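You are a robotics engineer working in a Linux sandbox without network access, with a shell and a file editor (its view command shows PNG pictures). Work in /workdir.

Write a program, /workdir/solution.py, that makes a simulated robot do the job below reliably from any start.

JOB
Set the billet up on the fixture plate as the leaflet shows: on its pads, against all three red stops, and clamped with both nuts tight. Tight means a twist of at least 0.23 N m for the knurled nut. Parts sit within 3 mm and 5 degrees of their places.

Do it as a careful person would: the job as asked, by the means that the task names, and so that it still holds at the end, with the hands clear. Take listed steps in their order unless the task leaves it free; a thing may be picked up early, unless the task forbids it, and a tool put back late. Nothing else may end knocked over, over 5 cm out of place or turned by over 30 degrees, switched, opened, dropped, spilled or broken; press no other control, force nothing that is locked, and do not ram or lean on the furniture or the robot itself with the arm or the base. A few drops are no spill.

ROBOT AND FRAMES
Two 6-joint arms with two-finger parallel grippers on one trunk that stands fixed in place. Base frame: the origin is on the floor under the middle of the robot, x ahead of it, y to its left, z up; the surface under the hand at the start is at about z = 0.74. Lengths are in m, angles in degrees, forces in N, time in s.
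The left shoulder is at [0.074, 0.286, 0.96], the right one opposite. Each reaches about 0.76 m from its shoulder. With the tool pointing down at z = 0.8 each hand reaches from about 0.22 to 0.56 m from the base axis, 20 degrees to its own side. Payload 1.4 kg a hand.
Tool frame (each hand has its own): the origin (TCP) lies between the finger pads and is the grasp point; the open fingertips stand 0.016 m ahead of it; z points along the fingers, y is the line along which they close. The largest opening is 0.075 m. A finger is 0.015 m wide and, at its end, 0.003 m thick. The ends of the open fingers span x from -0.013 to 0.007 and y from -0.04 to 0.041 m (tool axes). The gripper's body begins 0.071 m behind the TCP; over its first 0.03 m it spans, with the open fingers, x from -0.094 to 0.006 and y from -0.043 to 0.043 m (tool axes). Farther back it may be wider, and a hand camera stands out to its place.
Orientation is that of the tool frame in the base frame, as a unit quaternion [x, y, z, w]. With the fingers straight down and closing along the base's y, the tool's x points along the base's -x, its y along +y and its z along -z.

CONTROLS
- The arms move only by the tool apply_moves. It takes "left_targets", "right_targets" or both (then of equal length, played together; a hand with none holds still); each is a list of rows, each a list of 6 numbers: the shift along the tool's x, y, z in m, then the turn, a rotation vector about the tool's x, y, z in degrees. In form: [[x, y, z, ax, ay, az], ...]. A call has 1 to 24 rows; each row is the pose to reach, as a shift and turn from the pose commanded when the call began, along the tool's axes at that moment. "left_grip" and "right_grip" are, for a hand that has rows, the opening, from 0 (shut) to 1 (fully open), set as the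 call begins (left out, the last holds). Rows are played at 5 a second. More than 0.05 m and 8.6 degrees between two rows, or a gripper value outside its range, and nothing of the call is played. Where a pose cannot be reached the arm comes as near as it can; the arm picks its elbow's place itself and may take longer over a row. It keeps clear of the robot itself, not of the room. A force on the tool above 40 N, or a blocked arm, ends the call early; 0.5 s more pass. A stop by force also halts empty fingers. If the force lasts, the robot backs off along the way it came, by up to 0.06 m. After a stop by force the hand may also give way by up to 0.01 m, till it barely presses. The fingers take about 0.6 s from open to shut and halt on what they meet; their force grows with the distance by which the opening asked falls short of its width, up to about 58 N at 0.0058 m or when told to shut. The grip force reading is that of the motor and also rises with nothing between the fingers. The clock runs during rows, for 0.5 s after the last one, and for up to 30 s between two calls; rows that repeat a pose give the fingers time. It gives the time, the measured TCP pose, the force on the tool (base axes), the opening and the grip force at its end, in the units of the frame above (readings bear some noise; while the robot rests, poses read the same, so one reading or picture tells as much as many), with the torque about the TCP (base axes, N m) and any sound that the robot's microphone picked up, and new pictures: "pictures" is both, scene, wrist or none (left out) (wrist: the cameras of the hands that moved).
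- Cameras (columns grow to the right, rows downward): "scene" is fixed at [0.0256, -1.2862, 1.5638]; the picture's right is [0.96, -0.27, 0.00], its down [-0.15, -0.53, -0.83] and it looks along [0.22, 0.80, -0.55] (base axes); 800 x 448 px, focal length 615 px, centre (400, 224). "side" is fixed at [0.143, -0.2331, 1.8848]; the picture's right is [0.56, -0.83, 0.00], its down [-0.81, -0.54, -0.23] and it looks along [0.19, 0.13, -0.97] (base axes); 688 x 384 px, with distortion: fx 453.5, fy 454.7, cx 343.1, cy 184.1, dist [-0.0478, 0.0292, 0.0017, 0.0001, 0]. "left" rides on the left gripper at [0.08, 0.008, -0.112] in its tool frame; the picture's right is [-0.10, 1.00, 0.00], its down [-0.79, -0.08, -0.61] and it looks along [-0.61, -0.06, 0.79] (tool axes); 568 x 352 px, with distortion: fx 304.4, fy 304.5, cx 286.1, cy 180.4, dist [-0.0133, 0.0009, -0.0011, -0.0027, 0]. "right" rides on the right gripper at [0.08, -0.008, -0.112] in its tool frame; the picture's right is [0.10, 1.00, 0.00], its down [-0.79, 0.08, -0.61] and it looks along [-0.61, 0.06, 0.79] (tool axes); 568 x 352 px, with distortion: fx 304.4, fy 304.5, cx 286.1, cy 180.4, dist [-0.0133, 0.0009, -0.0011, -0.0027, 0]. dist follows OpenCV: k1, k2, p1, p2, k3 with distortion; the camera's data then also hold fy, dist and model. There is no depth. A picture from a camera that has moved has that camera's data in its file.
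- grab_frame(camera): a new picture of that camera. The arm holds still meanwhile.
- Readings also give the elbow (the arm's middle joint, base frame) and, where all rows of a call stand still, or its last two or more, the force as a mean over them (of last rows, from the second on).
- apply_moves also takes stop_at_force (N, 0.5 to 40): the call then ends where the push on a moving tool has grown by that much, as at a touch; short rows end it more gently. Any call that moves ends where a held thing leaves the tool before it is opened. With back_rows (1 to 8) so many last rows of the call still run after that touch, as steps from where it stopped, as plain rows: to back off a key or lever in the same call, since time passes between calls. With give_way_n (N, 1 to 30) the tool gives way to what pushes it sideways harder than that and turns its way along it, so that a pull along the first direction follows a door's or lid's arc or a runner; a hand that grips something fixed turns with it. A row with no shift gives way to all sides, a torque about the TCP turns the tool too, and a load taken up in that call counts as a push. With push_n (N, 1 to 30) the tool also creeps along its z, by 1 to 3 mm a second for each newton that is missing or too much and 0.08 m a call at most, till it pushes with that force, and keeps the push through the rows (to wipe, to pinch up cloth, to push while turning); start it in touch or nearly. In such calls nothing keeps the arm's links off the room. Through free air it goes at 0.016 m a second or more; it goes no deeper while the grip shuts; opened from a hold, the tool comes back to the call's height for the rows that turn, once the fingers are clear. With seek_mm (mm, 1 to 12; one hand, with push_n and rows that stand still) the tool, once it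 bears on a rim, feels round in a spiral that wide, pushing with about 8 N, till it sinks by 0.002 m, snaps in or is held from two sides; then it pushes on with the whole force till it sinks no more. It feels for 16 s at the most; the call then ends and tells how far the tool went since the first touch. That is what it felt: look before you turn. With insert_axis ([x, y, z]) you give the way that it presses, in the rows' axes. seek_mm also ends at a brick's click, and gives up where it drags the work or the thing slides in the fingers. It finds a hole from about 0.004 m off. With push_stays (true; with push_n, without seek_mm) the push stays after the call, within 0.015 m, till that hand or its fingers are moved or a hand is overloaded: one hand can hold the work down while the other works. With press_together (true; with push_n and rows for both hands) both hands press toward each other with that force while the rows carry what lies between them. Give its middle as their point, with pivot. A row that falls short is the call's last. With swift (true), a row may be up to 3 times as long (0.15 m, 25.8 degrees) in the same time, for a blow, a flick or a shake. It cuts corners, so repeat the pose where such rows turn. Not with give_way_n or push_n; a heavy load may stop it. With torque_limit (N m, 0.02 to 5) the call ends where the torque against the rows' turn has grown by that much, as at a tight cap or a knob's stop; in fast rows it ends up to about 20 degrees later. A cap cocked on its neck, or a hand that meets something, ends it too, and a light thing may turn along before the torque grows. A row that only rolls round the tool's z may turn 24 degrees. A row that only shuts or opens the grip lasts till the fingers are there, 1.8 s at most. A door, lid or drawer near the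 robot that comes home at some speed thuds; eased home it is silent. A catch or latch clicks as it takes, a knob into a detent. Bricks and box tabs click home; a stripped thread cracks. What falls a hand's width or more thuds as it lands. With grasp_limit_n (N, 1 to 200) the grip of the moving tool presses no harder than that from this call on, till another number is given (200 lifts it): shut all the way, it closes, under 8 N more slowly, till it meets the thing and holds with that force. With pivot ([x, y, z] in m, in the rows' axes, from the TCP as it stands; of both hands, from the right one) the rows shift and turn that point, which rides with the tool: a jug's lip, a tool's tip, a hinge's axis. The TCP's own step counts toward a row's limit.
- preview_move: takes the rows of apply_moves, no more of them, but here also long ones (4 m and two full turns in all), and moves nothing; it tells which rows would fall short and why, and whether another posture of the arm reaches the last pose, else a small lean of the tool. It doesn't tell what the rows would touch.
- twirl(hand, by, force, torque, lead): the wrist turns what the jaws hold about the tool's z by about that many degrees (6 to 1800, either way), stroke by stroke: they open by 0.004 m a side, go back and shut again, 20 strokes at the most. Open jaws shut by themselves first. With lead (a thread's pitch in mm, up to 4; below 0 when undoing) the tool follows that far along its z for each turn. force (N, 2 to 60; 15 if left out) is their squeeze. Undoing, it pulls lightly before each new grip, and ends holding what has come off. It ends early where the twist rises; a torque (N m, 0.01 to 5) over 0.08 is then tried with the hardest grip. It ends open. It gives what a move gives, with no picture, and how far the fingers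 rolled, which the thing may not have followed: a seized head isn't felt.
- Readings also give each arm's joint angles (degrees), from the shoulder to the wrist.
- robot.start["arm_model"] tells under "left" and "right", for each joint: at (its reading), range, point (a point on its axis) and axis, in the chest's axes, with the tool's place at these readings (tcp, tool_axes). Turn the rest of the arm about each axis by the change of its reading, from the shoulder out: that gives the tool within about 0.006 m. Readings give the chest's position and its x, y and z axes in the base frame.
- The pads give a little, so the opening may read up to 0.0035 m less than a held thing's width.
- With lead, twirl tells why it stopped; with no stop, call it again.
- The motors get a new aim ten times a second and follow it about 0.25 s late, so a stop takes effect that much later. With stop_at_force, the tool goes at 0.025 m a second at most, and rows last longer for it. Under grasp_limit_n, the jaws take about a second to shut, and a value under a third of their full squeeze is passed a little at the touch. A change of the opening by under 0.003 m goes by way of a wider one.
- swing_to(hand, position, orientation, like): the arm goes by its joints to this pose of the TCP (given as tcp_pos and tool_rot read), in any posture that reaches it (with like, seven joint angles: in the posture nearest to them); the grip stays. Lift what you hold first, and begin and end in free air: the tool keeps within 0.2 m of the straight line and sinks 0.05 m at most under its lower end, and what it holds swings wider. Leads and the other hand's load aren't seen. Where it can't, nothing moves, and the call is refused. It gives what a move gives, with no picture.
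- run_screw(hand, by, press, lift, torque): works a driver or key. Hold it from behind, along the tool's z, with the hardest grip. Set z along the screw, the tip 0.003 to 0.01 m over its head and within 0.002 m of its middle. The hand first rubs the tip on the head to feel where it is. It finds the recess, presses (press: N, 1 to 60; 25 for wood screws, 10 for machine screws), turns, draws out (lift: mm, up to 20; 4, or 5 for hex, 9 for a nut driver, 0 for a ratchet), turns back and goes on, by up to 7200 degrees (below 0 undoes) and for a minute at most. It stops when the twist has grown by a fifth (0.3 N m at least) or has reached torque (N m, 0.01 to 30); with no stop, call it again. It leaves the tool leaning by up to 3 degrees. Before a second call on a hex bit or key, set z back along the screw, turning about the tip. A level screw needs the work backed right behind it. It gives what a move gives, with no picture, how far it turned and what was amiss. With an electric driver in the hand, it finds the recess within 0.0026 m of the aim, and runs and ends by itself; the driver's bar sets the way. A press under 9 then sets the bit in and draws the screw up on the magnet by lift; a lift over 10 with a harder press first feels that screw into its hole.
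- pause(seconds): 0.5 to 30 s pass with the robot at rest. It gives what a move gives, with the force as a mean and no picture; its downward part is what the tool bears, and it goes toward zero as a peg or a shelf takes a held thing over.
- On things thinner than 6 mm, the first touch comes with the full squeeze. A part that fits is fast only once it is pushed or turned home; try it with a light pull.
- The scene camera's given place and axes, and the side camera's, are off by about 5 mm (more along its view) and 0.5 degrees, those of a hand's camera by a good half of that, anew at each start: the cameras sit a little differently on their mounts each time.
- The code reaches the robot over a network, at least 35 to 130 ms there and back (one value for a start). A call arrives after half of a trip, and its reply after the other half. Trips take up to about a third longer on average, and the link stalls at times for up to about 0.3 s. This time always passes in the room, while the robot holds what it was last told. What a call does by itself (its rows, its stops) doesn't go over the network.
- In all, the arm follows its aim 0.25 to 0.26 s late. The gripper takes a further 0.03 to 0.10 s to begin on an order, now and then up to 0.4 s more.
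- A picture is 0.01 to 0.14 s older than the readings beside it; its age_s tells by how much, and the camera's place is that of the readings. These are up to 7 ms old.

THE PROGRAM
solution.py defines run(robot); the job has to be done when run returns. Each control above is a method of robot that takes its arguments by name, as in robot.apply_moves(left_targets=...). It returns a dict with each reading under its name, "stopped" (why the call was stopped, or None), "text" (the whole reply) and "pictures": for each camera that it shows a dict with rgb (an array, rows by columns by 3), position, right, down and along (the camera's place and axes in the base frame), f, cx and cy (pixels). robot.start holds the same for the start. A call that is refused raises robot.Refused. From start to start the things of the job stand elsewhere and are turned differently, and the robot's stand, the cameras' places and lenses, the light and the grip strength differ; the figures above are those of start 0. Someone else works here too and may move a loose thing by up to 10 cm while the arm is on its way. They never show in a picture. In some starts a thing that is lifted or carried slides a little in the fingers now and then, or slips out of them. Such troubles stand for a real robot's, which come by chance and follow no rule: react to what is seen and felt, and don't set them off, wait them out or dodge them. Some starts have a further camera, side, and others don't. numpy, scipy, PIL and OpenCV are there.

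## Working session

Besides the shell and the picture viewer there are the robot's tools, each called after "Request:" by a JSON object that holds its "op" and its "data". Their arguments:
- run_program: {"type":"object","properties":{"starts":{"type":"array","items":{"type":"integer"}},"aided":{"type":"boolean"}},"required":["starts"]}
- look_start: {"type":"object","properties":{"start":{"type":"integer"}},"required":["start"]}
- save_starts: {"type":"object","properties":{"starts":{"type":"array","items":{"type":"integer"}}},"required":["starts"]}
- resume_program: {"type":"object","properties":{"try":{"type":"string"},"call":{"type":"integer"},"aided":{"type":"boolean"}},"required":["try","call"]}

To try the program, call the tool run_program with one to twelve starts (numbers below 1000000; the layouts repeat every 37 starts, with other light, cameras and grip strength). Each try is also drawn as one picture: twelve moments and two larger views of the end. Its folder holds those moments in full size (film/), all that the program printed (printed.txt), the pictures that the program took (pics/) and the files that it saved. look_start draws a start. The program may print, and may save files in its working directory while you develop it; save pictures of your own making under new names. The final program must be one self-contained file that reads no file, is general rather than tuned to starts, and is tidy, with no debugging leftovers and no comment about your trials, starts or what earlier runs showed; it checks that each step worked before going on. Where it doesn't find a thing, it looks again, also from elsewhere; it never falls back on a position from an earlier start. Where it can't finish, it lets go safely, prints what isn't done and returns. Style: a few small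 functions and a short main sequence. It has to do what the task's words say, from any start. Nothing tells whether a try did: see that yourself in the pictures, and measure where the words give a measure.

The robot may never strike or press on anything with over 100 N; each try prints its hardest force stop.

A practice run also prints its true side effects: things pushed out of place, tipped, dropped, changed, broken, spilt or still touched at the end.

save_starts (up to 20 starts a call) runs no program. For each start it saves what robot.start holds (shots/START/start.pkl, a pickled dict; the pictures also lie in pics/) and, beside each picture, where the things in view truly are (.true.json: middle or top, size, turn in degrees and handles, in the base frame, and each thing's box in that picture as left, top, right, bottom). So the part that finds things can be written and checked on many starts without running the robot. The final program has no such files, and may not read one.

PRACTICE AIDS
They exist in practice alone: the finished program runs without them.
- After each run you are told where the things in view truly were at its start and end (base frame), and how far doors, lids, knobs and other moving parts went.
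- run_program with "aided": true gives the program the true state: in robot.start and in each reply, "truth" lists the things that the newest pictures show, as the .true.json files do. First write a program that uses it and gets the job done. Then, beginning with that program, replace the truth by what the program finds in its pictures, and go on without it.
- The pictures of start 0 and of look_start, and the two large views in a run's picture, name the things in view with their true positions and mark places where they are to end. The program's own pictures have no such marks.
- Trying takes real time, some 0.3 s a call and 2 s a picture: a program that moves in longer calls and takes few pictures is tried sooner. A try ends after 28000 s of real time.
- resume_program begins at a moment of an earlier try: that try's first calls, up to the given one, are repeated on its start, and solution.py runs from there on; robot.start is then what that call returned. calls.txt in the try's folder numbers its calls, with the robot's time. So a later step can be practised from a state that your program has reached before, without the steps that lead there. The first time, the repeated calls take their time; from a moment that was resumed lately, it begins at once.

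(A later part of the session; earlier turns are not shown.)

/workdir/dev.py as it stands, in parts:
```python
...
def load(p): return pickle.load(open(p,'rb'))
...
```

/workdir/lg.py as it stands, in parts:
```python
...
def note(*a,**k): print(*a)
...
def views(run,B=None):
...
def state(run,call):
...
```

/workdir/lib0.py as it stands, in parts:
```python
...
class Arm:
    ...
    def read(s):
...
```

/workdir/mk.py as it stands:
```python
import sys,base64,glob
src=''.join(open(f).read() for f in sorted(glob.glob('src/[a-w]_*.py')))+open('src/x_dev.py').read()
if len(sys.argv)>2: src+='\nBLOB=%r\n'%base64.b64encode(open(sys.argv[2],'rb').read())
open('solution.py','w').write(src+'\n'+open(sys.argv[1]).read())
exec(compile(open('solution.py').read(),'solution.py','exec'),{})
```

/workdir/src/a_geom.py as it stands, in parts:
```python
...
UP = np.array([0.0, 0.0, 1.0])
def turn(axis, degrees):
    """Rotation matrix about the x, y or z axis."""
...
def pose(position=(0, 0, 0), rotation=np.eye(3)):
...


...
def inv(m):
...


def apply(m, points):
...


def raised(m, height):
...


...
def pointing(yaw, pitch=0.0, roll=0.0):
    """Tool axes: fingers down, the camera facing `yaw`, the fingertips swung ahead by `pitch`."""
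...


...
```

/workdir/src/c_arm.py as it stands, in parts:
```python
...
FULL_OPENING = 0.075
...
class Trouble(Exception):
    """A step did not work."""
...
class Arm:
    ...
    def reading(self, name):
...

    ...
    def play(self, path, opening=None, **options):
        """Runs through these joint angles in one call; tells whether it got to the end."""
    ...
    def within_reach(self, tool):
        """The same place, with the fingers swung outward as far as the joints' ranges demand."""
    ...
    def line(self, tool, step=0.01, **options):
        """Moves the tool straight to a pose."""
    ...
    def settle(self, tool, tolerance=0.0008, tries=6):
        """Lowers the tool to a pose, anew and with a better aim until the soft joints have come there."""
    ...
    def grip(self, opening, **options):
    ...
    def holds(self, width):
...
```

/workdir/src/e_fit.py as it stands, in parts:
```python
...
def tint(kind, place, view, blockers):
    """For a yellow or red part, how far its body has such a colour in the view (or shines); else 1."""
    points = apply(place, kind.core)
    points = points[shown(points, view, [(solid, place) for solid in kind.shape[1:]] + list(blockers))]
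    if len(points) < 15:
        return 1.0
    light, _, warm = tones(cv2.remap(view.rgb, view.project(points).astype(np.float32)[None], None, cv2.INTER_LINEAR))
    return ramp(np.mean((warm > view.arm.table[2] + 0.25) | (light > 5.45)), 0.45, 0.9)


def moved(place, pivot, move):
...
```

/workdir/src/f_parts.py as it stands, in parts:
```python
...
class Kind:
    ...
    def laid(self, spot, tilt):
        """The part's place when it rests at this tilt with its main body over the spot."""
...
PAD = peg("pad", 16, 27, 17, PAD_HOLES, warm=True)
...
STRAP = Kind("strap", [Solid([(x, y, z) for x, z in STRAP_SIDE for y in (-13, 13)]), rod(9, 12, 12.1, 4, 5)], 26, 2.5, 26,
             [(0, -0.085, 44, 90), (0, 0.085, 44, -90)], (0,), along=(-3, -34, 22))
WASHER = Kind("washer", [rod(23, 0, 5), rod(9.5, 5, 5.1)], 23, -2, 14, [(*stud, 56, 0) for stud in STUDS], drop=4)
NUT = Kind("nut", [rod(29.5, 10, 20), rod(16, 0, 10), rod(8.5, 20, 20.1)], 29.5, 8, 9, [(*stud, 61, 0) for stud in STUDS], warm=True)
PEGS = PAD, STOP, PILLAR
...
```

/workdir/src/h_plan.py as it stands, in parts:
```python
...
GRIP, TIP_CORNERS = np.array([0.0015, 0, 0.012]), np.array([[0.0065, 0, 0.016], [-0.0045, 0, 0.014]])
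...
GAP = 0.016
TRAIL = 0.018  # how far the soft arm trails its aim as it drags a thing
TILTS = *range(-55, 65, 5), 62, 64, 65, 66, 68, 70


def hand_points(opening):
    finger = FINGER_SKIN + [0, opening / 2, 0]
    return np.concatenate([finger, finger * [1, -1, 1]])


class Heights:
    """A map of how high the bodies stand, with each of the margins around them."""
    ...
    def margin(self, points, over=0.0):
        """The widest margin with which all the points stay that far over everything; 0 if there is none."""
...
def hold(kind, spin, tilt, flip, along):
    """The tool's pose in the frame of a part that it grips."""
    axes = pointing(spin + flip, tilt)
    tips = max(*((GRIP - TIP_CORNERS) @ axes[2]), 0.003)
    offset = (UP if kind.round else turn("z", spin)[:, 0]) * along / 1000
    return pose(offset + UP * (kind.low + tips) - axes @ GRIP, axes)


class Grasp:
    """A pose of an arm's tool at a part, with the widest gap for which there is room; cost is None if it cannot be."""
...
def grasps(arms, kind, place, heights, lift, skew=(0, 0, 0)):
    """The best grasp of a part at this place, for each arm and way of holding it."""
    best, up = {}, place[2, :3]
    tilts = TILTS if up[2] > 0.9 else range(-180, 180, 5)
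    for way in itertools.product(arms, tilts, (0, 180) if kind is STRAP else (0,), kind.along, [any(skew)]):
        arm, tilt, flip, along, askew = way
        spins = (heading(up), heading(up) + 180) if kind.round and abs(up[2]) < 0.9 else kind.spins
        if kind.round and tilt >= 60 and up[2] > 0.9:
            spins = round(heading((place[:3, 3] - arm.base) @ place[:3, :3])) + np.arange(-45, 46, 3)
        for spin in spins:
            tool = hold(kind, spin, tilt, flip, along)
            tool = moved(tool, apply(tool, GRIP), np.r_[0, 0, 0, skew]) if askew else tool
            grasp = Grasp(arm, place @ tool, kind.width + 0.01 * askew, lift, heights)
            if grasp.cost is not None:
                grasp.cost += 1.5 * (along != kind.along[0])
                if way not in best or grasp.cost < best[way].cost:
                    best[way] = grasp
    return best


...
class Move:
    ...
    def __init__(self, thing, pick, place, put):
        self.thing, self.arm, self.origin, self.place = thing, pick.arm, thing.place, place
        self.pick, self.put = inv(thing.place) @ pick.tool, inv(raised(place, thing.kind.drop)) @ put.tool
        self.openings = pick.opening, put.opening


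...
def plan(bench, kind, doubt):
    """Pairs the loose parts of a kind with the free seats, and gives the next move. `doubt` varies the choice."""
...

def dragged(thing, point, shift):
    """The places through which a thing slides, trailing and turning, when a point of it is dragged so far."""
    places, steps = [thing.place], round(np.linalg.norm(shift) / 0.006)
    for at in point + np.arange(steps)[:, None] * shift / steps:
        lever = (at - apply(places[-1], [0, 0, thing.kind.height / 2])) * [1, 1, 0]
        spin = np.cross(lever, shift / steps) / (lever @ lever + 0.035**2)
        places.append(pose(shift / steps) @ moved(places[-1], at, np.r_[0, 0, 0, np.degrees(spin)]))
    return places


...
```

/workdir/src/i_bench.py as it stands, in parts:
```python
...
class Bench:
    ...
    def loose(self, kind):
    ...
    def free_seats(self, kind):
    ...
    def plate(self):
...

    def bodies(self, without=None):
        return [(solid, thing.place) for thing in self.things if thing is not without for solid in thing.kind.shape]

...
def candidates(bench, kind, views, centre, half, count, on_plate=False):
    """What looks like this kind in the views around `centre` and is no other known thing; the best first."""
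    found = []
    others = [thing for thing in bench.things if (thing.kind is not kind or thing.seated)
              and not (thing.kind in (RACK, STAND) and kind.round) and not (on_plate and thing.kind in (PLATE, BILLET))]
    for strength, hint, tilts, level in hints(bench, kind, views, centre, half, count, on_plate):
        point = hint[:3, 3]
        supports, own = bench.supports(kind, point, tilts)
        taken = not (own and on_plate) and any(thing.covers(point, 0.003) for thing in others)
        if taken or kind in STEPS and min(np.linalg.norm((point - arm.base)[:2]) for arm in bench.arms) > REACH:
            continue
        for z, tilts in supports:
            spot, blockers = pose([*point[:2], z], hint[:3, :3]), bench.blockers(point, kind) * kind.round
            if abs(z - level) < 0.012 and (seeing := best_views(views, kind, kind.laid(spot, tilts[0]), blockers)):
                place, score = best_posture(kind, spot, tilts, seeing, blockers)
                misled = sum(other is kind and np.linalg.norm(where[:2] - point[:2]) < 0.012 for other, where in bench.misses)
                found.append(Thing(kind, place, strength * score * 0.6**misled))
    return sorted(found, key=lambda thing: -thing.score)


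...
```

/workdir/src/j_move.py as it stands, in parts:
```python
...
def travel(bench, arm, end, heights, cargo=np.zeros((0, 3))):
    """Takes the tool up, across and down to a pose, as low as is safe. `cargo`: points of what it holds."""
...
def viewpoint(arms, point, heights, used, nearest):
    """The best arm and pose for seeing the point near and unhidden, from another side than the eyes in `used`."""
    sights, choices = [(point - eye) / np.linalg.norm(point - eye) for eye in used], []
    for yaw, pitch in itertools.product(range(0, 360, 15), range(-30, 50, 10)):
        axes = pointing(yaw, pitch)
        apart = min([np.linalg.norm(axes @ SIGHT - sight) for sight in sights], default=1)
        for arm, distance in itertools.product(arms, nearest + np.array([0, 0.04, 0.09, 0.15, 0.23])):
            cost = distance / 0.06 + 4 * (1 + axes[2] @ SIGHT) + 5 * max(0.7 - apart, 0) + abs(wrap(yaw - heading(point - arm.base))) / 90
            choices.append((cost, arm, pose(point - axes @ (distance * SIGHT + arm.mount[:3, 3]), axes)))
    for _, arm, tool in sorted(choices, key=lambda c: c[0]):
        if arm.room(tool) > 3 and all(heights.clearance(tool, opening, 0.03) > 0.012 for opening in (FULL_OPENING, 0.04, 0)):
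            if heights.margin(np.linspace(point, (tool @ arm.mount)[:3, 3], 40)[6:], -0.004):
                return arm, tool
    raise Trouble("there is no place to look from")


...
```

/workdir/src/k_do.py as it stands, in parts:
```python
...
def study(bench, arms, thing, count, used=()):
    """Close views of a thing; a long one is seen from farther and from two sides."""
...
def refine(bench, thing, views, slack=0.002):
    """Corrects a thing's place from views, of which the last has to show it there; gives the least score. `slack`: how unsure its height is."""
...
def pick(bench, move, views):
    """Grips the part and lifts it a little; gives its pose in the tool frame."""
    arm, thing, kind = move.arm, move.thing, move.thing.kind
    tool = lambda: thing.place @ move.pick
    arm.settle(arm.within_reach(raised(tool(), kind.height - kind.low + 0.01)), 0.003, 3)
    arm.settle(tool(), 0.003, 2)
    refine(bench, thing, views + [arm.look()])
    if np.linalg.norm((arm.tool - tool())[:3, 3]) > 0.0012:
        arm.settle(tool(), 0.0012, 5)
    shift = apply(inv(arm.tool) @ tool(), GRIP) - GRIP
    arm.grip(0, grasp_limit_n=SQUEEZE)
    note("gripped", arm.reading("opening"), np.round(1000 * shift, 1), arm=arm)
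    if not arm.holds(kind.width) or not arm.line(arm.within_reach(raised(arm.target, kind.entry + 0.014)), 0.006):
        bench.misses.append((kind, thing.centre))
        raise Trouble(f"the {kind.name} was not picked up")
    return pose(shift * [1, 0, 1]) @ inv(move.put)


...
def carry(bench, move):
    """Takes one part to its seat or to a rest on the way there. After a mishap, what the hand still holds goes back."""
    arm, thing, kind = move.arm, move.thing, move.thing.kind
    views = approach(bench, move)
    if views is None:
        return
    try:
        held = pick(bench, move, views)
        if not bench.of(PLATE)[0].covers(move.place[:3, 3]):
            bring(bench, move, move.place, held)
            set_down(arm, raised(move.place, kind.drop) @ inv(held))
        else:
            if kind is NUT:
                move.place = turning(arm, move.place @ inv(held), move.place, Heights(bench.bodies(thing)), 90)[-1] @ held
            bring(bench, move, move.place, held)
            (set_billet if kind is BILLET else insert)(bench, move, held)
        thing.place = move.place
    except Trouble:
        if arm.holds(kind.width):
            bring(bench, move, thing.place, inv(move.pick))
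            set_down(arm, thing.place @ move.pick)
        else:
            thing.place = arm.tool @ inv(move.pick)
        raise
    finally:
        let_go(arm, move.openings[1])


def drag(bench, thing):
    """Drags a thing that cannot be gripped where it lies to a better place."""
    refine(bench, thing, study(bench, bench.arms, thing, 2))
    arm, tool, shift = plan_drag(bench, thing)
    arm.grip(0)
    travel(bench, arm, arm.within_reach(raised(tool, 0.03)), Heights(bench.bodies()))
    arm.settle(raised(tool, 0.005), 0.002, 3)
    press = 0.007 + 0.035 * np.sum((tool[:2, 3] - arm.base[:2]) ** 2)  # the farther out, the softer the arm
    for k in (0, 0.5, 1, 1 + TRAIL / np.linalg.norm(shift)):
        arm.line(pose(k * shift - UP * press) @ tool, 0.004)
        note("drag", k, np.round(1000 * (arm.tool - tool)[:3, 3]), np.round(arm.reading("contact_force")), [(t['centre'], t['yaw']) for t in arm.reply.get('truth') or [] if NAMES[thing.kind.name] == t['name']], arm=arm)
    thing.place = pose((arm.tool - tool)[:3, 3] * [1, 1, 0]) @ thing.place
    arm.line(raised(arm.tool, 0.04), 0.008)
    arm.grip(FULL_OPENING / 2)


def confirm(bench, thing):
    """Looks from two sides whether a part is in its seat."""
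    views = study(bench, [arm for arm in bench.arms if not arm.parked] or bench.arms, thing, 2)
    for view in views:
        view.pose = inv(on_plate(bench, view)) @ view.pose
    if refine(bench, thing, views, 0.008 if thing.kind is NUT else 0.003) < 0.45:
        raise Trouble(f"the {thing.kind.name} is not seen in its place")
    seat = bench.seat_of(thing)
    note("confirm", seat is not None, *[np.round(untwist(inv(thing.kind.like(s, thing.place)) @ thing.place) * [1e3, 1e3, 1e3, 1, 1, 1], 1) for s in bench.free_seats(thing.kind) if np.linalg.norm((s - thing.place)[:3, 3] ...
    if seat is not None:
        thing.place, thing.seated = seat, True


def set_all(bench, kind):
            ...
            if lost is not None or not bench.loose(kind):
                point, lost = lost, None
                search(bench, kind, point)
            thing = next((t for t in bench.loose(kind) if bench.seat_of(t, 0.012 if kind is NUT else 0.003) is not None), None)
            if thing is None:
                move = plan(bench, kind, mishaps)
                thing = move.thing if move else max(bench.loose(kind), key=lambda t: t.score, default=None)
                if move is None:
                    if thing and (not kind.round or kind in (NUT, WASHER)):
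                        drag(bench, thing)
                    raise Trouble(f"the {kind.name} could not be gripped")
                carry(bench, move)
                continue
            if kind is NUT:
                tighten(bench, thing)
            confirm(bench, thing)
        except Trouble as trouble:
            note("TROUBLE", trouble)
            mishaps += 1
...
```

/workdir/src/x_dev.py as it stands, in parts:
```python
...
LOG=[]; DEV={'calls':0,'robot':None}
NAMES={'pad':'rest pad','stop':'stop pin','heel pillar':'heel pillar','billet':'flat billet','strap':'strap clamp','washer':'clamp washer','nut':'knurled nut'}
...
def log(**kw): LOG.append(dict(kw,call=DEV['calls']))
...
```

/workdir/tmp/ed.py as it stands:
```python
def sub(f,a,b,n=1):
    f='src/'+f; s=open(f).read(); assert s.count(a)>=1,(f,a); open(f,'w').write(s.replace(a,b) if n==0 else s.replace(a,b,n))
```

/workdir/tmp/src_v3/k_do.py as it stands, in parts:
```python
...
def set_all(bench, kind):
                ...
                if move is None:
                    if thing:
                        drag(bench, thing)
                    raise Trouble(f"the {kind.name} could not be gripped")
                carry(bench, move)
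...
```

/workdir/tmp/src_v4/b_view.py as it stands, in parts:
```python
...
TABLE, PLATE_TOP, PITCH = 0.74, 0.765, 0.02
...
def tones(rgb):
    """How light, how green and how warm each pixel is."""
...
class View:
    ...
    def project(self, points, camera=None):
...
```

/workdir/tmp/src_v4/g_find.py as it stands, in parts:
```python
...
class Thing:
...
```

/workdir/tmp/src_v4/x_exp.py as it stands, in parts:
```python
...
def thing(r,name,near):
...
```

View /workdir/tmp/a.png

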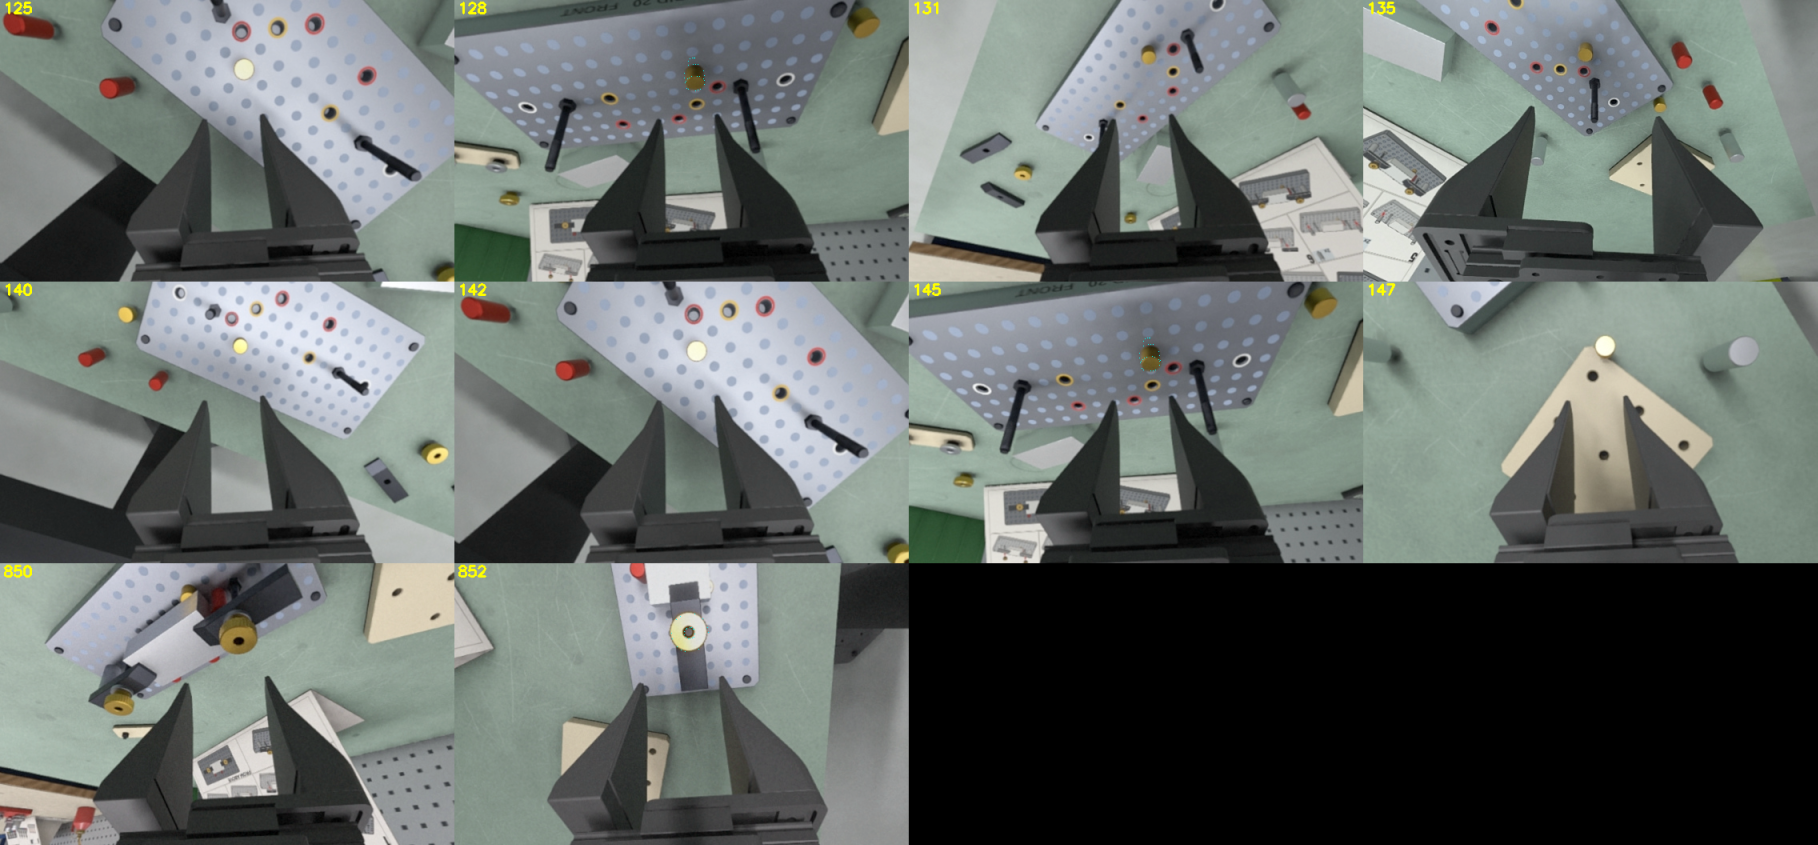

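```bash
cd /workdir && cat > tmp/x.py <<'E'
exec(open('lg.py').read())
np.set_printoptions(precision=3)
import os
for d in sorted(glob.glob('runs/0[23]*')):
    if d<'runs/025' or not os.path.exists(d+'/notes.txt'): continue
    T=open(d+'/notes.txt').read().split('\n')
    for i,l in enumerate(T):
        if 'held thing left' in l and 'CALL' in l:
            c=int(l.split()[0]); plan_=[x for x in T[:i] if ' plan ' in x][-1]; g=int([x for x in T[:i] if ' gripped ' in x][-1].split()[0])
            L=load(d+'/log.pkl'); raw={x['call']:x['raw'] for x in L if 'raw' in x}; side=plan_.split(' (')[0].split()[-1]
            kind=' '.join(plan_.split(' (')[0].split()[2:-1]); B=state(d[5:],c)
            after=next((x for x in T[i:] if ' search ' in x),'')
            print(d[5:],kind,'calls after grip',c-g,'grip at',raw[g][side+'_tcp_pos'],'lost at',raw[c][side+'_tcp_pos'],'plate',B.plate[:2,3],after[:150])
E
python - < tmp/x.py; cat tmp/feas.py | head -50; cat lay.py
```

```text
import sys,time,pickle,glob,json
for f in sorted(glob.glob('src/[a-w]_*.py'))+['src/x_dev.py','src/x_exp.py']: exec(open(f).read())
from dev import load
def note(*a,**k): pass
def layout(st):
    T={}
    for f in glob.glob(f'shots/{st}/pics/*.true.json'):
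        for t in json.load(open(f))['things']: T[t['name'],tuple(t['centre'])]=t
    class Rb: start=load(f'shots/{st}/start.pkl')
    B=Bench(Rb); p=load('tmp/plates.pkl')[st]; p=[round((p[0]-.02)/.05)*.05+.02,round(p[1]/.05)*.05]
    B.things+=[Thing(PLATE,pose([*p,PLATE_TOP]))]+[Thing(*truth_place(t)) for t in T.values() if t['name']!='leaflet']
    return B
rng=np.random.default_rng(1); out=open('tmp/feas.txt','w')
for st in range(37):
    B=layout(st); row=[]
    for kind in STEPS:
        for t in B.loose(kind):
            c0=min([g.cost for g in pickups(B,t).values()],default=99); p0=t.place; cs=[]
            H=Heights(B.bodies(t))
            for _ in range(40):
                if len(cs)>=(2 if kind is not WASHER else 0): break
                p=pose(turn('z',rng.uniform(0,360))[:,0]*rng.uniform(.05,.1)+UP*(TABLE-apply(p0,kind.corners)[:,2].min()))@p0
                P=apply(p,kind.skin); P[:,2]=TABLE
                if H.margin(P,-.001)<.01 or P[:,0].min()<B.plate[0,3]-.15: continue
                t.place=p; cs.append((round(min([g.cost for g in pickups(B,t).values()],default=99)),np.round(t.centre[:2],2).tolist(),round(heading(p[:,0]))))
            t.place=p0
            if c0>6: row.append(f'\n    ORIG {kind.name} {c0:.0f} {np.round(t.centre[:2],2)}')
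            row+=[f'\n    moved {kind.name} {c}' for c in cs if c[0]>12]
        for t,s in zip(B.loose(kind),B.free_seats(kind)): t.place,t.seated=s,True
    print(st,B.plate[:2,3],len(B.things),*row,file=out,flush=True)
import sys,time,pickle,glob,json
for f in ('a_geom','b_view','c_arm','d_shapes','e_fit','f_parts','g_find','h_plan'): exec(open(f'src/{f}.py').read())
from dev import load,sheet,overlay
exec(open('src/x_exp.py').read())
np.set_printoptions(precision=3,suppress=True,linewidth=220)
def layout(st):
    T={}
    for f in glob.glob(f'shots/{st}/pics/*.true.json'):
        for t in json.load(open(f))['things']: T[t['name'],tuple(t['centre'])]=t
    class Rb: start=load(f'shots/{st}/start.pkl')
    arms=[Arm(Rb,s) for s in ('right','left')]
    p=load('tmp/plates.pkl')[st]
    return arms,pose([p[0],p[1],PLATE_TOP]),[Thing(*truth_place(t)) for t in T.values()]Traceback (most recent call last):
  File "<stdin>", line 13, in <module>
KeyError: 234
```

```bash
cd /workdir && sed -i "s/raw\[g\]\[side+'_tcp_pos'\]/raw.get(g,{}).get(side+'_tcp_pos')/; s/raw\[c\]\[side+'_tcp_pos'\]/raw.get(c,{}).get(side+'_tcp_pos')/" tmp/x.py && python - < tmp/x.py; cat tmp/feas.txt | grep -B1 -E "99|\([2-9][0-9]," | head -60; cat src/x_exp.py | head -30
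```

```text
025_start14 stop calls after grip 3 grip at None lost at None plate [ 0.372 -0.149] 246 search 3 [(1.93, array([0.41 , 0.283, 0.762]), 1.0), (1.36, array([0.542, 0.153, 0.762]), 1.0)]
025_start5 strap calls after grip 2 grip at None lost at None plate [ 0.419 -0.045] 485 search 3 [(1.51, array([ 0.394, -0.288,  0.746]), 1.0), (1.5, array([ 0.309, -0.387,  0.746]), 1.0)]
027_start1 strap calls after grip 3 grip at [0.2416, -0.3143, 0.7598] lost at [0.24, -0.3133, 0.8595] plate [ 0.365 -0.152] 411 search 3 [(1.7, array([ 0.356, -0.41 ,  0.746]), 1.0), (1.07, array([ 0.261, -0.315,  0.746]), 1.0)]
027_start10 nut calls after grip 3 grip at [0.4879, -0.3844, 0.7622] lost at [0.4857, -0.3832, 0.884] plate [0.41  0.002] 583 search 3 [(1.79, array([ 0.543, -0.283,  0.75 ]), 1.0), (0.97, array([ 0.423, -0.321,  0.755]), 0.0)]
031_start24 billet calls after grip 1 grip at [0.5991, 0.0609, 0.7745] lost at [0.5978, 0.0613, 0.7999] plate [0.413 0.001] 317 search 3 [(1.46, array([0.582, 0.067, 0.755]), 1.0)]
031_start25 heel pillar calls after grip 3 grip at [0.6136, 0.3181, 0.8014] lost at [0.4176, -0.132, 0.9038] plate [0.417 0.004] 378 search 3 [(1.1, array([ 0.523, -0.02 ,  0.75 ]), 0.0)]
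032_start36 nut calls after grip 9 grip at [0.4749, -0.3267, 0.7623] lost at [0.4122, -0.1835, 0.8686] plate [ 0.418 -0.1  ] 608 search 3 [(1.45, array([ 0.419, -0.179,  0.839]), 1.0), (1.3, array([ 0.628, -0.146,  0.75 ]), 1.0)]
034_start27 strap calls after grip 1 grip at [0.4296, -0.381, 0.7612] lost at [0.4264, -0.3808, 0.7952] plate [ 0.47  -0.104] 488 search 3 [(0.89, array([ 0.418, -0.381,  0.746]), 1.0)]
034_start60 heel pillar calls after grip 3 grip at [0.386, -0.1003, 0.7943] lost at [0.3884, -0.1011, 0.8861] plate [ 0.518 -0.104] 383 search 3 [(0.74, array([0.762, 0.083, 0.769]), 1.0), (0.72, array([ 0.396, -0.125,  0.75 ]), 0.0)]
    moved billet (16, [0.68, -0.19], 111) 
    moved billet (20, [0.65, -0.11], 111)
--
6 [ 0.32 -0.05] 18 
    ORIG strap 99 [ 0.22 -0.18]
--
    ORIG billet 14 [ 0.65 -0.08] 
    moved billet (99, [0.69, -0.12], -53) 
    moved billet (99, [0.71, -0.1], -53) 
--
27 [ 0.47 -0.1 ] 18 
    moved stop (99, [0.76, -0.14], 55) 
    moved billet (18, [0.68, -0.14], -59) 
    moved billet (99, [0.67, -0.08], -59)
--
    ORIG billet 14 [ 0.67 -0.03] 
    moved billet (99, [0.69, 0.02], 78) 
    moved billet (99, [0.71, 0.01], 78)
--
31 [ 0.52 -0.05] 18 
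    moved billet (99, [0.7, -0.02], -10)

import time
def hop(A,T,**kw):
    a,b=A.goal,A.joints(T); z=min(A.tool[2,3],T[2,3])
    for n in range(1,80):
        ps=[A.tool_at(a+(b-a)*k/n,A.model) for k in range(n+1)]
        ps=[raised(p,z-p[2,3]) if p[2,3]<z and A.room(raised(p,z-p[2,3]))>0 else p for p in ps]
        d=np.array([untwist(inv(p)@q) for p,q in zip(ps,ps[1:])])
        if np.linalg.norm(d[:,:3],axis=1).max()<.045 and np.linalg.norm(d[:,3:],axis=1).max()<8: break
    return A.follow([A.joints(p) for p in ps[1:]],**kw)
def park(A): hop(A,pose([.25,A.base[1]*1.4,1.0],pointing(0,10)))
def resync(A):
    A.note(A.robot.swing_to(hand=A.side,position=A.read[:3,3].tolist(),orientation=Rotation.from_matrix(A.read[:3,:3]).as_quat().tolist(),like=A.reading('joint angles')) if 0 else (lambda T:(setattr(A,'aim',T),A.robot.swing_to(hand=A.side,position=T[:3,3].tolist(),orientation=Rotation.from_matrix(T[:3,:3]).as_quat().tolist(),like=list(A.reading('joint angles'))))[1])(A.read))
    A.bias=np.zeros(6)
def devcal(robot,arms,n=10):
    c=plate_hint(robot); rng=np.random.default_rng(2)
    for A in arms: park(A)
    for A in arms:
        views=[]
        while len(A.sightings)<n:
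            az=heading(np.r_[c,0]-A.base)
            R=pointing(az+rng.uniform(-100,100),rng.uniform(-35,45),rng.uniform(-15,15))
            cam=R@[-0.08,0,0.112]; look=R@[-0.35,0,0.93]
            camz=rng.uniform(.95,1.10)
            aim=np.r_[c+rng.uniform(-1,1,2)*[.02,.04],.76]
            p=aim-look*(camz-.76)/-look[2]+cam
            T=pose(p,R)
            if A.room(T)<3 or p[2]<.9 or p[0]<.24 or p[0]>c[0]+.17 or apply(T,[.08,0,-.112])[0]<.18 or look[2]>-.55 or apply(T,[-.094,0,-.071])[2]<.89 or apply(T,[-.094,0,-.071])[0]>c[0]+.25: continue
            hop(A,T); v=A.look(); views.append(v)
            s,P=guess_plate(v)
```

```bash
cd /workdir && cat > tmp/x.py <<'E'
exec(open('tmp/ed.py').read())
s=open('src/h_plan.py').read()
s=s[:s.index('def dragged(')]+'''def pushed(thing, point, shift):
    """The places through which a thing slides and turns when a point of it is pushed so far."""
    places, steps, size = [thing.place], round(np.linalg.norm(shift) / 0.006), np.ptp(thing.kind.corners, axis=0).max()
    for at in point + np.arange(steps)[:, None] * shift / steps:
        lever = (at - apply(places[-1], [0, 0, thing.kind.height / 2])) * [1, 1, 0]
        spin = np.cross(lever, shift / steps) / (lever @ lever + (size / 3) ** 2)
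        places.append(pose(shift / steps) @ moved(places[-1], at, np.r_[0, 0, 0, np.degrees(spin)]))
    return places


def plan_push(bench, thing):
    """How shut fingertips may push a thing to where it can be gripped: the arm, its pose beside the thing, and the shift."""
    kind, skin, choices = thing.kind, apply(thing.place, thing.kind.skin), []
    around, others = Heights(bench.bodies()), Heights(bench.bodies(thing))
    for angle, aside, length in itertools.product(range(0, 360, 30), (0, -0.35, 0.35), (0.02, 0.045)):
        ahead, across = turn("z", angle)[:, :2].T
        lane = skin[np.argsort(np.abs((skin - thing.centre) @ across - aside * np.ptp(skin @ across)))[:len(skin) // 8]]
        point = np.r_[lane[np.argmin(lane @ ahead), :2], skin[:, 2].min() + 0.003]
        places, shift = pushed(thing, point, length * ahead), (length + RUN_UP) * ahead
        if places[-1][0, 3] < min(point[0], bench.plate[0, 3] - 0.05) or not all(others.margin(apply(p, kind.skin), -0.003) for p in places[2:]):
            continue
        tools = [pose(point - RUN_UP * ahead - axes @ TIP_CORNERS.mean(axis=0), axes) for axes in itertools.starmap(pointing, itertools.product(range(0, 360, 30), TILTS[::2]))]
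        starts = [Grasp(arm, raised(tool, 0.002), -GAP / 2, 0.01, around) for arm in bench.arms for tool in tools]
        for start in sorted((start for start in starts if start.cost is not None), key=lambda start: start.cost):
            if all(Grasp(start.arm, pose(k * shift) @ start.tool, -GAP / 2, 0.01, others).cost is not None for k in (1, 0.75, 0.5, 0.25)):
                ahead = sorted(grasp.cost for grasp in grasps(bench.arms, kind, raised(places[-1], kind.drop), others, 0.02).values())
                far = min(np.linalg.norm(places[-1][:3, 3] - arm.base) for arm in bench.arms)
                choices.append((np.mean((ahead + [20] * 3)[:3]) + 60 * far + 0.5 * start.cost, start.arm, start.tool, shift))
                break
    if not choices:
        raise Trouble(f"no way was found to move the {kind.name}")
    note("push plan", *[(round(c[0], 1), c[1].side, np.round(c[3], 3)) for c in sorted(choices, key=lambda c: c[0])[:3]])
    return min(choices, key=lambda choice: choice[0])[1:]
'''
s=s.replace('TRAIL = 0.018  # how far the soft arm trails its aim as it drags a thing\n','RUN_UP = 0.014  # from the fingertips to a thing that they are to push\n')
open('src/h_plan.py','w').write(s)
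s=open('src/k_do.py').read()
s=s[:s.index('def drag(')]+'''def push(bench, thing):
    """Pushes a thing that cannot be gripped where it lies to a better place."""
    refine(bench, thing, study(bench, bench.arms, thing, 2))
    arm, tool, shift = plan_push(bench, thing)
    arm.grip(0)
    try:
        travel(bench, arm, arm.within_reach(raised(tool, 0.04)), Heights(bench.bodies()))
        arm.settle(tool, 0.002, 3)
        arm.line(pose(shift) @ tool, 0.004, stop_at_force=15)
        note("pushed", np.round(1000 * (arm.tool - tool)[:3, 3]), np.round(arm.reading("contact_force")), [(t['centre'], t['yaw']) for t in arm.reply.get('truth') or [] if NAMES[thing.kind.name] == t['name']], arm=arm)
    finally:
        arm.line(arm.within_reach(raised(arm.tool, 0.05)), 0.008)
        arm.grip(FULL_OPENING / 2)


'''+s[s.index('def confirm('):]
s=s.replace('''                    if thing and (not kind.round or kind in (NUT, WASHER)):
                        drag(bench, thing)
                    raise''','''                    if thing:
                        give_up_grip(bench, thing)
                    raise''')
s=s.replace('''                    if thing:
                        give_up_grip(bench, thing)
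''','''                    if thing and thing.score > 0.45 and bench.misled(kind, thing.centre):
                        push(bench, thing)
                    elif thing:
                        bench.misses.append((kind, thing.centre))
''')
open('src/k_do.py','w').write(s)
sub('i_bench.py','''                misled = sum(other is kind and np.linalg.norm(where[:2] - point[:2]) < 0.012 for other, where in bench.misses)
                found.append(Thing(kind, place, strength * score * 0.6**misled))
''','''                found.append(Thing(kind, place, strength * score * 0.6 ** bench.misled(kind, point)))
''')
sub('i_bench.py','''    def bodies(self''','''    def misled(self, kind, point):
        """How often a part of this kind was sought here in vain."""
        return sum(other is kind and np.linalg.norm(where[:2] - point[:2]) < 0.012 for other, where in self.misses)

    def bodies(self''')
sub('e_fit.py','np.mean((warm > view.arm.table[2] + 0.25) | (light > 5.45))','np.mean(warm + np.maximum(light - 5.2, 0) > view.arm.table[2] + 0.25)')
sub('j_move.py','''choices.append((cost, arm, pose(point''','''choices.append((cost + RANDOM.uniform(0, 0.5), arm, pose(point''')
sub('j_move.py','''RINGS = ''','''RANDOM = np.random.default_rng(1)  # so that a second look is not just the first one again
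RINGS = ''')
E
python - < tmp/x.py
cat > tmp/x.py <<'E'
exec(open('lg.py').read())
np.set_printoptions(precision=3)
B=state('034_start80',192); t=time.time()
try: print(plan_push(B,B.loose(PAD)[0]))
except Trouble as e: print(e)
print(time.time()-t)
for run,c,kind in (('034_start2',128,PAD),('034_start28',852,NUT)):
    B=state(run,c); V,N=views(run); n=[n for n in N if n['call']==c and 'place' in n][0]
    for k,v in V.items():
        if c-4<=k<=c:
            v.arm=B.arms[v.side=='left']; P=apply(n['place'],kind.core); l,_,w=tones(cv2.remap(v.rgb,v.project(P).astype(np.float32)[None],None,cv2.INTER_LINEAR))
            print(k,tint(kind,n['place'],v,[]),np.percentile(l,[10,50,90]),np.percentile(w,[10,50,90]),v.arm.table)
E
python - < tmp/x.py
```

```text
Traceback (most recent call last):
  File "<stdin>", line 4, in <module>
IndexError: list index out of range
```

```bash
cd /workdir && sed -i "s/state('034_start80',192)/state('034_start80',181); print(len(B.loose(PAD))); B.loose(PAD) or B.things.append(Thing(PAD,PAD.laid(pose([.183,.172,TABLE],turn('z',90)),90),1))/" tmp/x.py; python - < tmp/x.py
```

```text
0
push plan (28.6, 'left', array([-0.   , -0.059,  0.   ])) (37.6, 'left', array([0.   , 0.059, 0.   ])) (38.2, 'left', array([0.   , 0.034, 0.   ]))
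(<__main__.Arm object at 0x7f32f1cd34d0>, array([[-0.996,  0.   , -0.087,  0.18 ],
       [ 0.   ,  1.   ,  0.   ,  0.193],
       [ 0.087,  0.   , -0.996,  0.76 ],
       [ 0.   ,  0.   ,  0.   ,  1.   ]]), array([-0.   , -0.059,  0.   ]))
2.7942821979522705
125 1.0 [5.444 5.453 5.464] [0.122 0.15  0.173] [ 4.891  0.116 -0.047]
128 1.0 [3.538 4.09  4.244] [0.84  0.957 1.026] [ 4.891  0.116 -0.047]
850 1.0 [4.085 4.539 4.636] [0.893 1.003 1.059] [ 4.924  0.095 -0.037]
852 1.0 [5.268 5.399 5.434] [0.022 0.103 0.403] [ 4.924  0.095 -0.037]
```

```bash
cd /workdir && cat > tmp/x.py <<'E'
exec(open('tmp/ed.py').read())
sub('h_plan.py','''    """The tool's pose in the frame of a part that it grips."""
''','''    """The tool's pose in the frame of a part that it grips; with a flip of 90 degrees, by its two ends."""
    if flip == 90:
        axes = pointing(spin, tilt, flip)
        return pose(UP * kind.height / 2 - axes @ GRIP, axes)
''')
sub('h_plan.py','''def hand_points(opening):''','''def span(kind, tool):
    """The width of a part between the fingers; the tool's pose is in the part's frame."""
    return kind.height if abs(tool[2, 1]) > 0.7 else kind.width


def hand_points(opening):''')
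sub('h_plan.py','''    for way in itertools.product(arms, tilts, (0, 180) if kind is STRAP else (0,), kind.along, [any(skew)]):
''','''    flips = (0, 180) if kind is STRAP else (0, 90, -90) if kind in PEGS and abs(up[2]) < 0.2 else (0,)
    for way in itertools.product(arms, tilts, flips, kind.along, [any(skew)]):
''')
sub('h_plan.py','if flip == 90:','if abs(flip) == 90:')
sub('h_plan.py','kind.width + 0.01 * askew','span(kind, tool) + 0.01 * askew')
sub('h_plan.py','''        self.openings = pick.opening, put.opening
''','''        self.openings, self.width = (pick.opening, put.opening), span(thing.kind, self.pick)
''')
sub('k_do.py','if not arm.holds(kind.width) or not arm.line','if not arm.holds(move.width) or not arm.line')
sub('k_do.py','''        if arm.holds(kind.width):
            bring''','''        if arm.holds(move.width):
            bring''')
E
python - < tmp/x.py
cat > tmp/x.py <<'E'
exec(open('lg.py').read())
np.set_printoptions(precision=3)
B=state('034_start80',181); B.things.append(Thing(PAD,PAD.laid(pose([.183,.172,TABLE],turn('z',90)),90),1)); t=time.time()
m=plan(B,PAD,0); print(time.time()-t); print(m.thing.place@m.pick,m.openings,m.width,m.place)
E
python - < tmp/x.py
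```

```text
plan pad right (-95, 90, 0, False) 4.1 15.4 [[0.44, -0.17, 0.75], [0.0, 1.0, 0.0]]
16.53657579421997
[[-0.996  0.    -0.087  0.186]
 [ 0.     1.     0.     0.165]
 [ 0.087  0.    -0.996  0.76 ]
 [ 0.     0.     0.     1.   ]] (0.043, 0.043) 0.027 [[ 0.    -1.     0.     0.445]
 [ 0.     0.     1.    -0.17 ]
 [-1.     0.     0.     0.748]
 [ 0.     0.     0.     1.   ]]
```

```bash
cd /workdir && cat > tmp/r3.py <<'E'
_bring,_search=bring,search
ODDS={'pad':.4,'stop':.5,'billet':.6,'heel pillar':.6,'strap':1,'washer':1,'nut':1}
def bring(bench,move,place,held):
    arm,kind=move.arm,move.thing.kind
    R=DEV.setdefault('rng',np.random.default_rng(int(abs(arm.robot.start['left_tcp_pos'][1]*1e4+bench.plate[0,3]*1e6))))
    last=len(bench.free_seats(kind))==1
    if kind.name in DEV.setdefault('dropped',set()) or place is not move.place or not last and R.random()<.5: return _bring(bench,move,place,held)
    DEV['dropped'].add(kind.name)
    if R.random()>ODDS[kind.name]: return _bring(bench,move,place,held)
    lean=np.r_[0,0,0,R.uniform(-8,8,3)]
    if R.random()<.5:
        where='pick'; T=raised(arm.target,R.uniform(.01,.08))
    else:
        where='plate'; end=raised(place@inv(held),kind.entry+.018+R.uniform(0,.03)); d=(arm.target-end)[:3,3]*[1,1,0]
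        T=pose(d/np.linalg.norm(d)*R.uniform(0,.09))@end; T=arm.within_reach(raised(T,max(.87-T[2,3],0)))
        travel(bench,arm,T,Heights(bench.bodies(move.thing)),apply(held,kind.skin))
    arm.line(arm.within_reach(moved(T,T[:3,3],lean)),.02)
    arm.play([arm.goal],arm.reading('opening')+.006); arm.grip(0)
    note('DROP',kind.name,where,np.round(arm.tool[:3,3]-bench.plate[:3,3]*[1,1,0],3))
    raise Trouble('induced drop')
def search(bench,kind,point=None):
    n=len(LOG); _search(bench,kind,point); T={}
    for l in LOG[n:]:
        for t in l.get('truth') or []:
            if t['name']==NAMES[kind.name]: T[tuple(t['centre'])]=t['tilt']
    note('search truth',T)
E
cat tmp/r1.py >> tmp/r3.py; python mk.py tmp/r3.py
```

```text
(no output)
```

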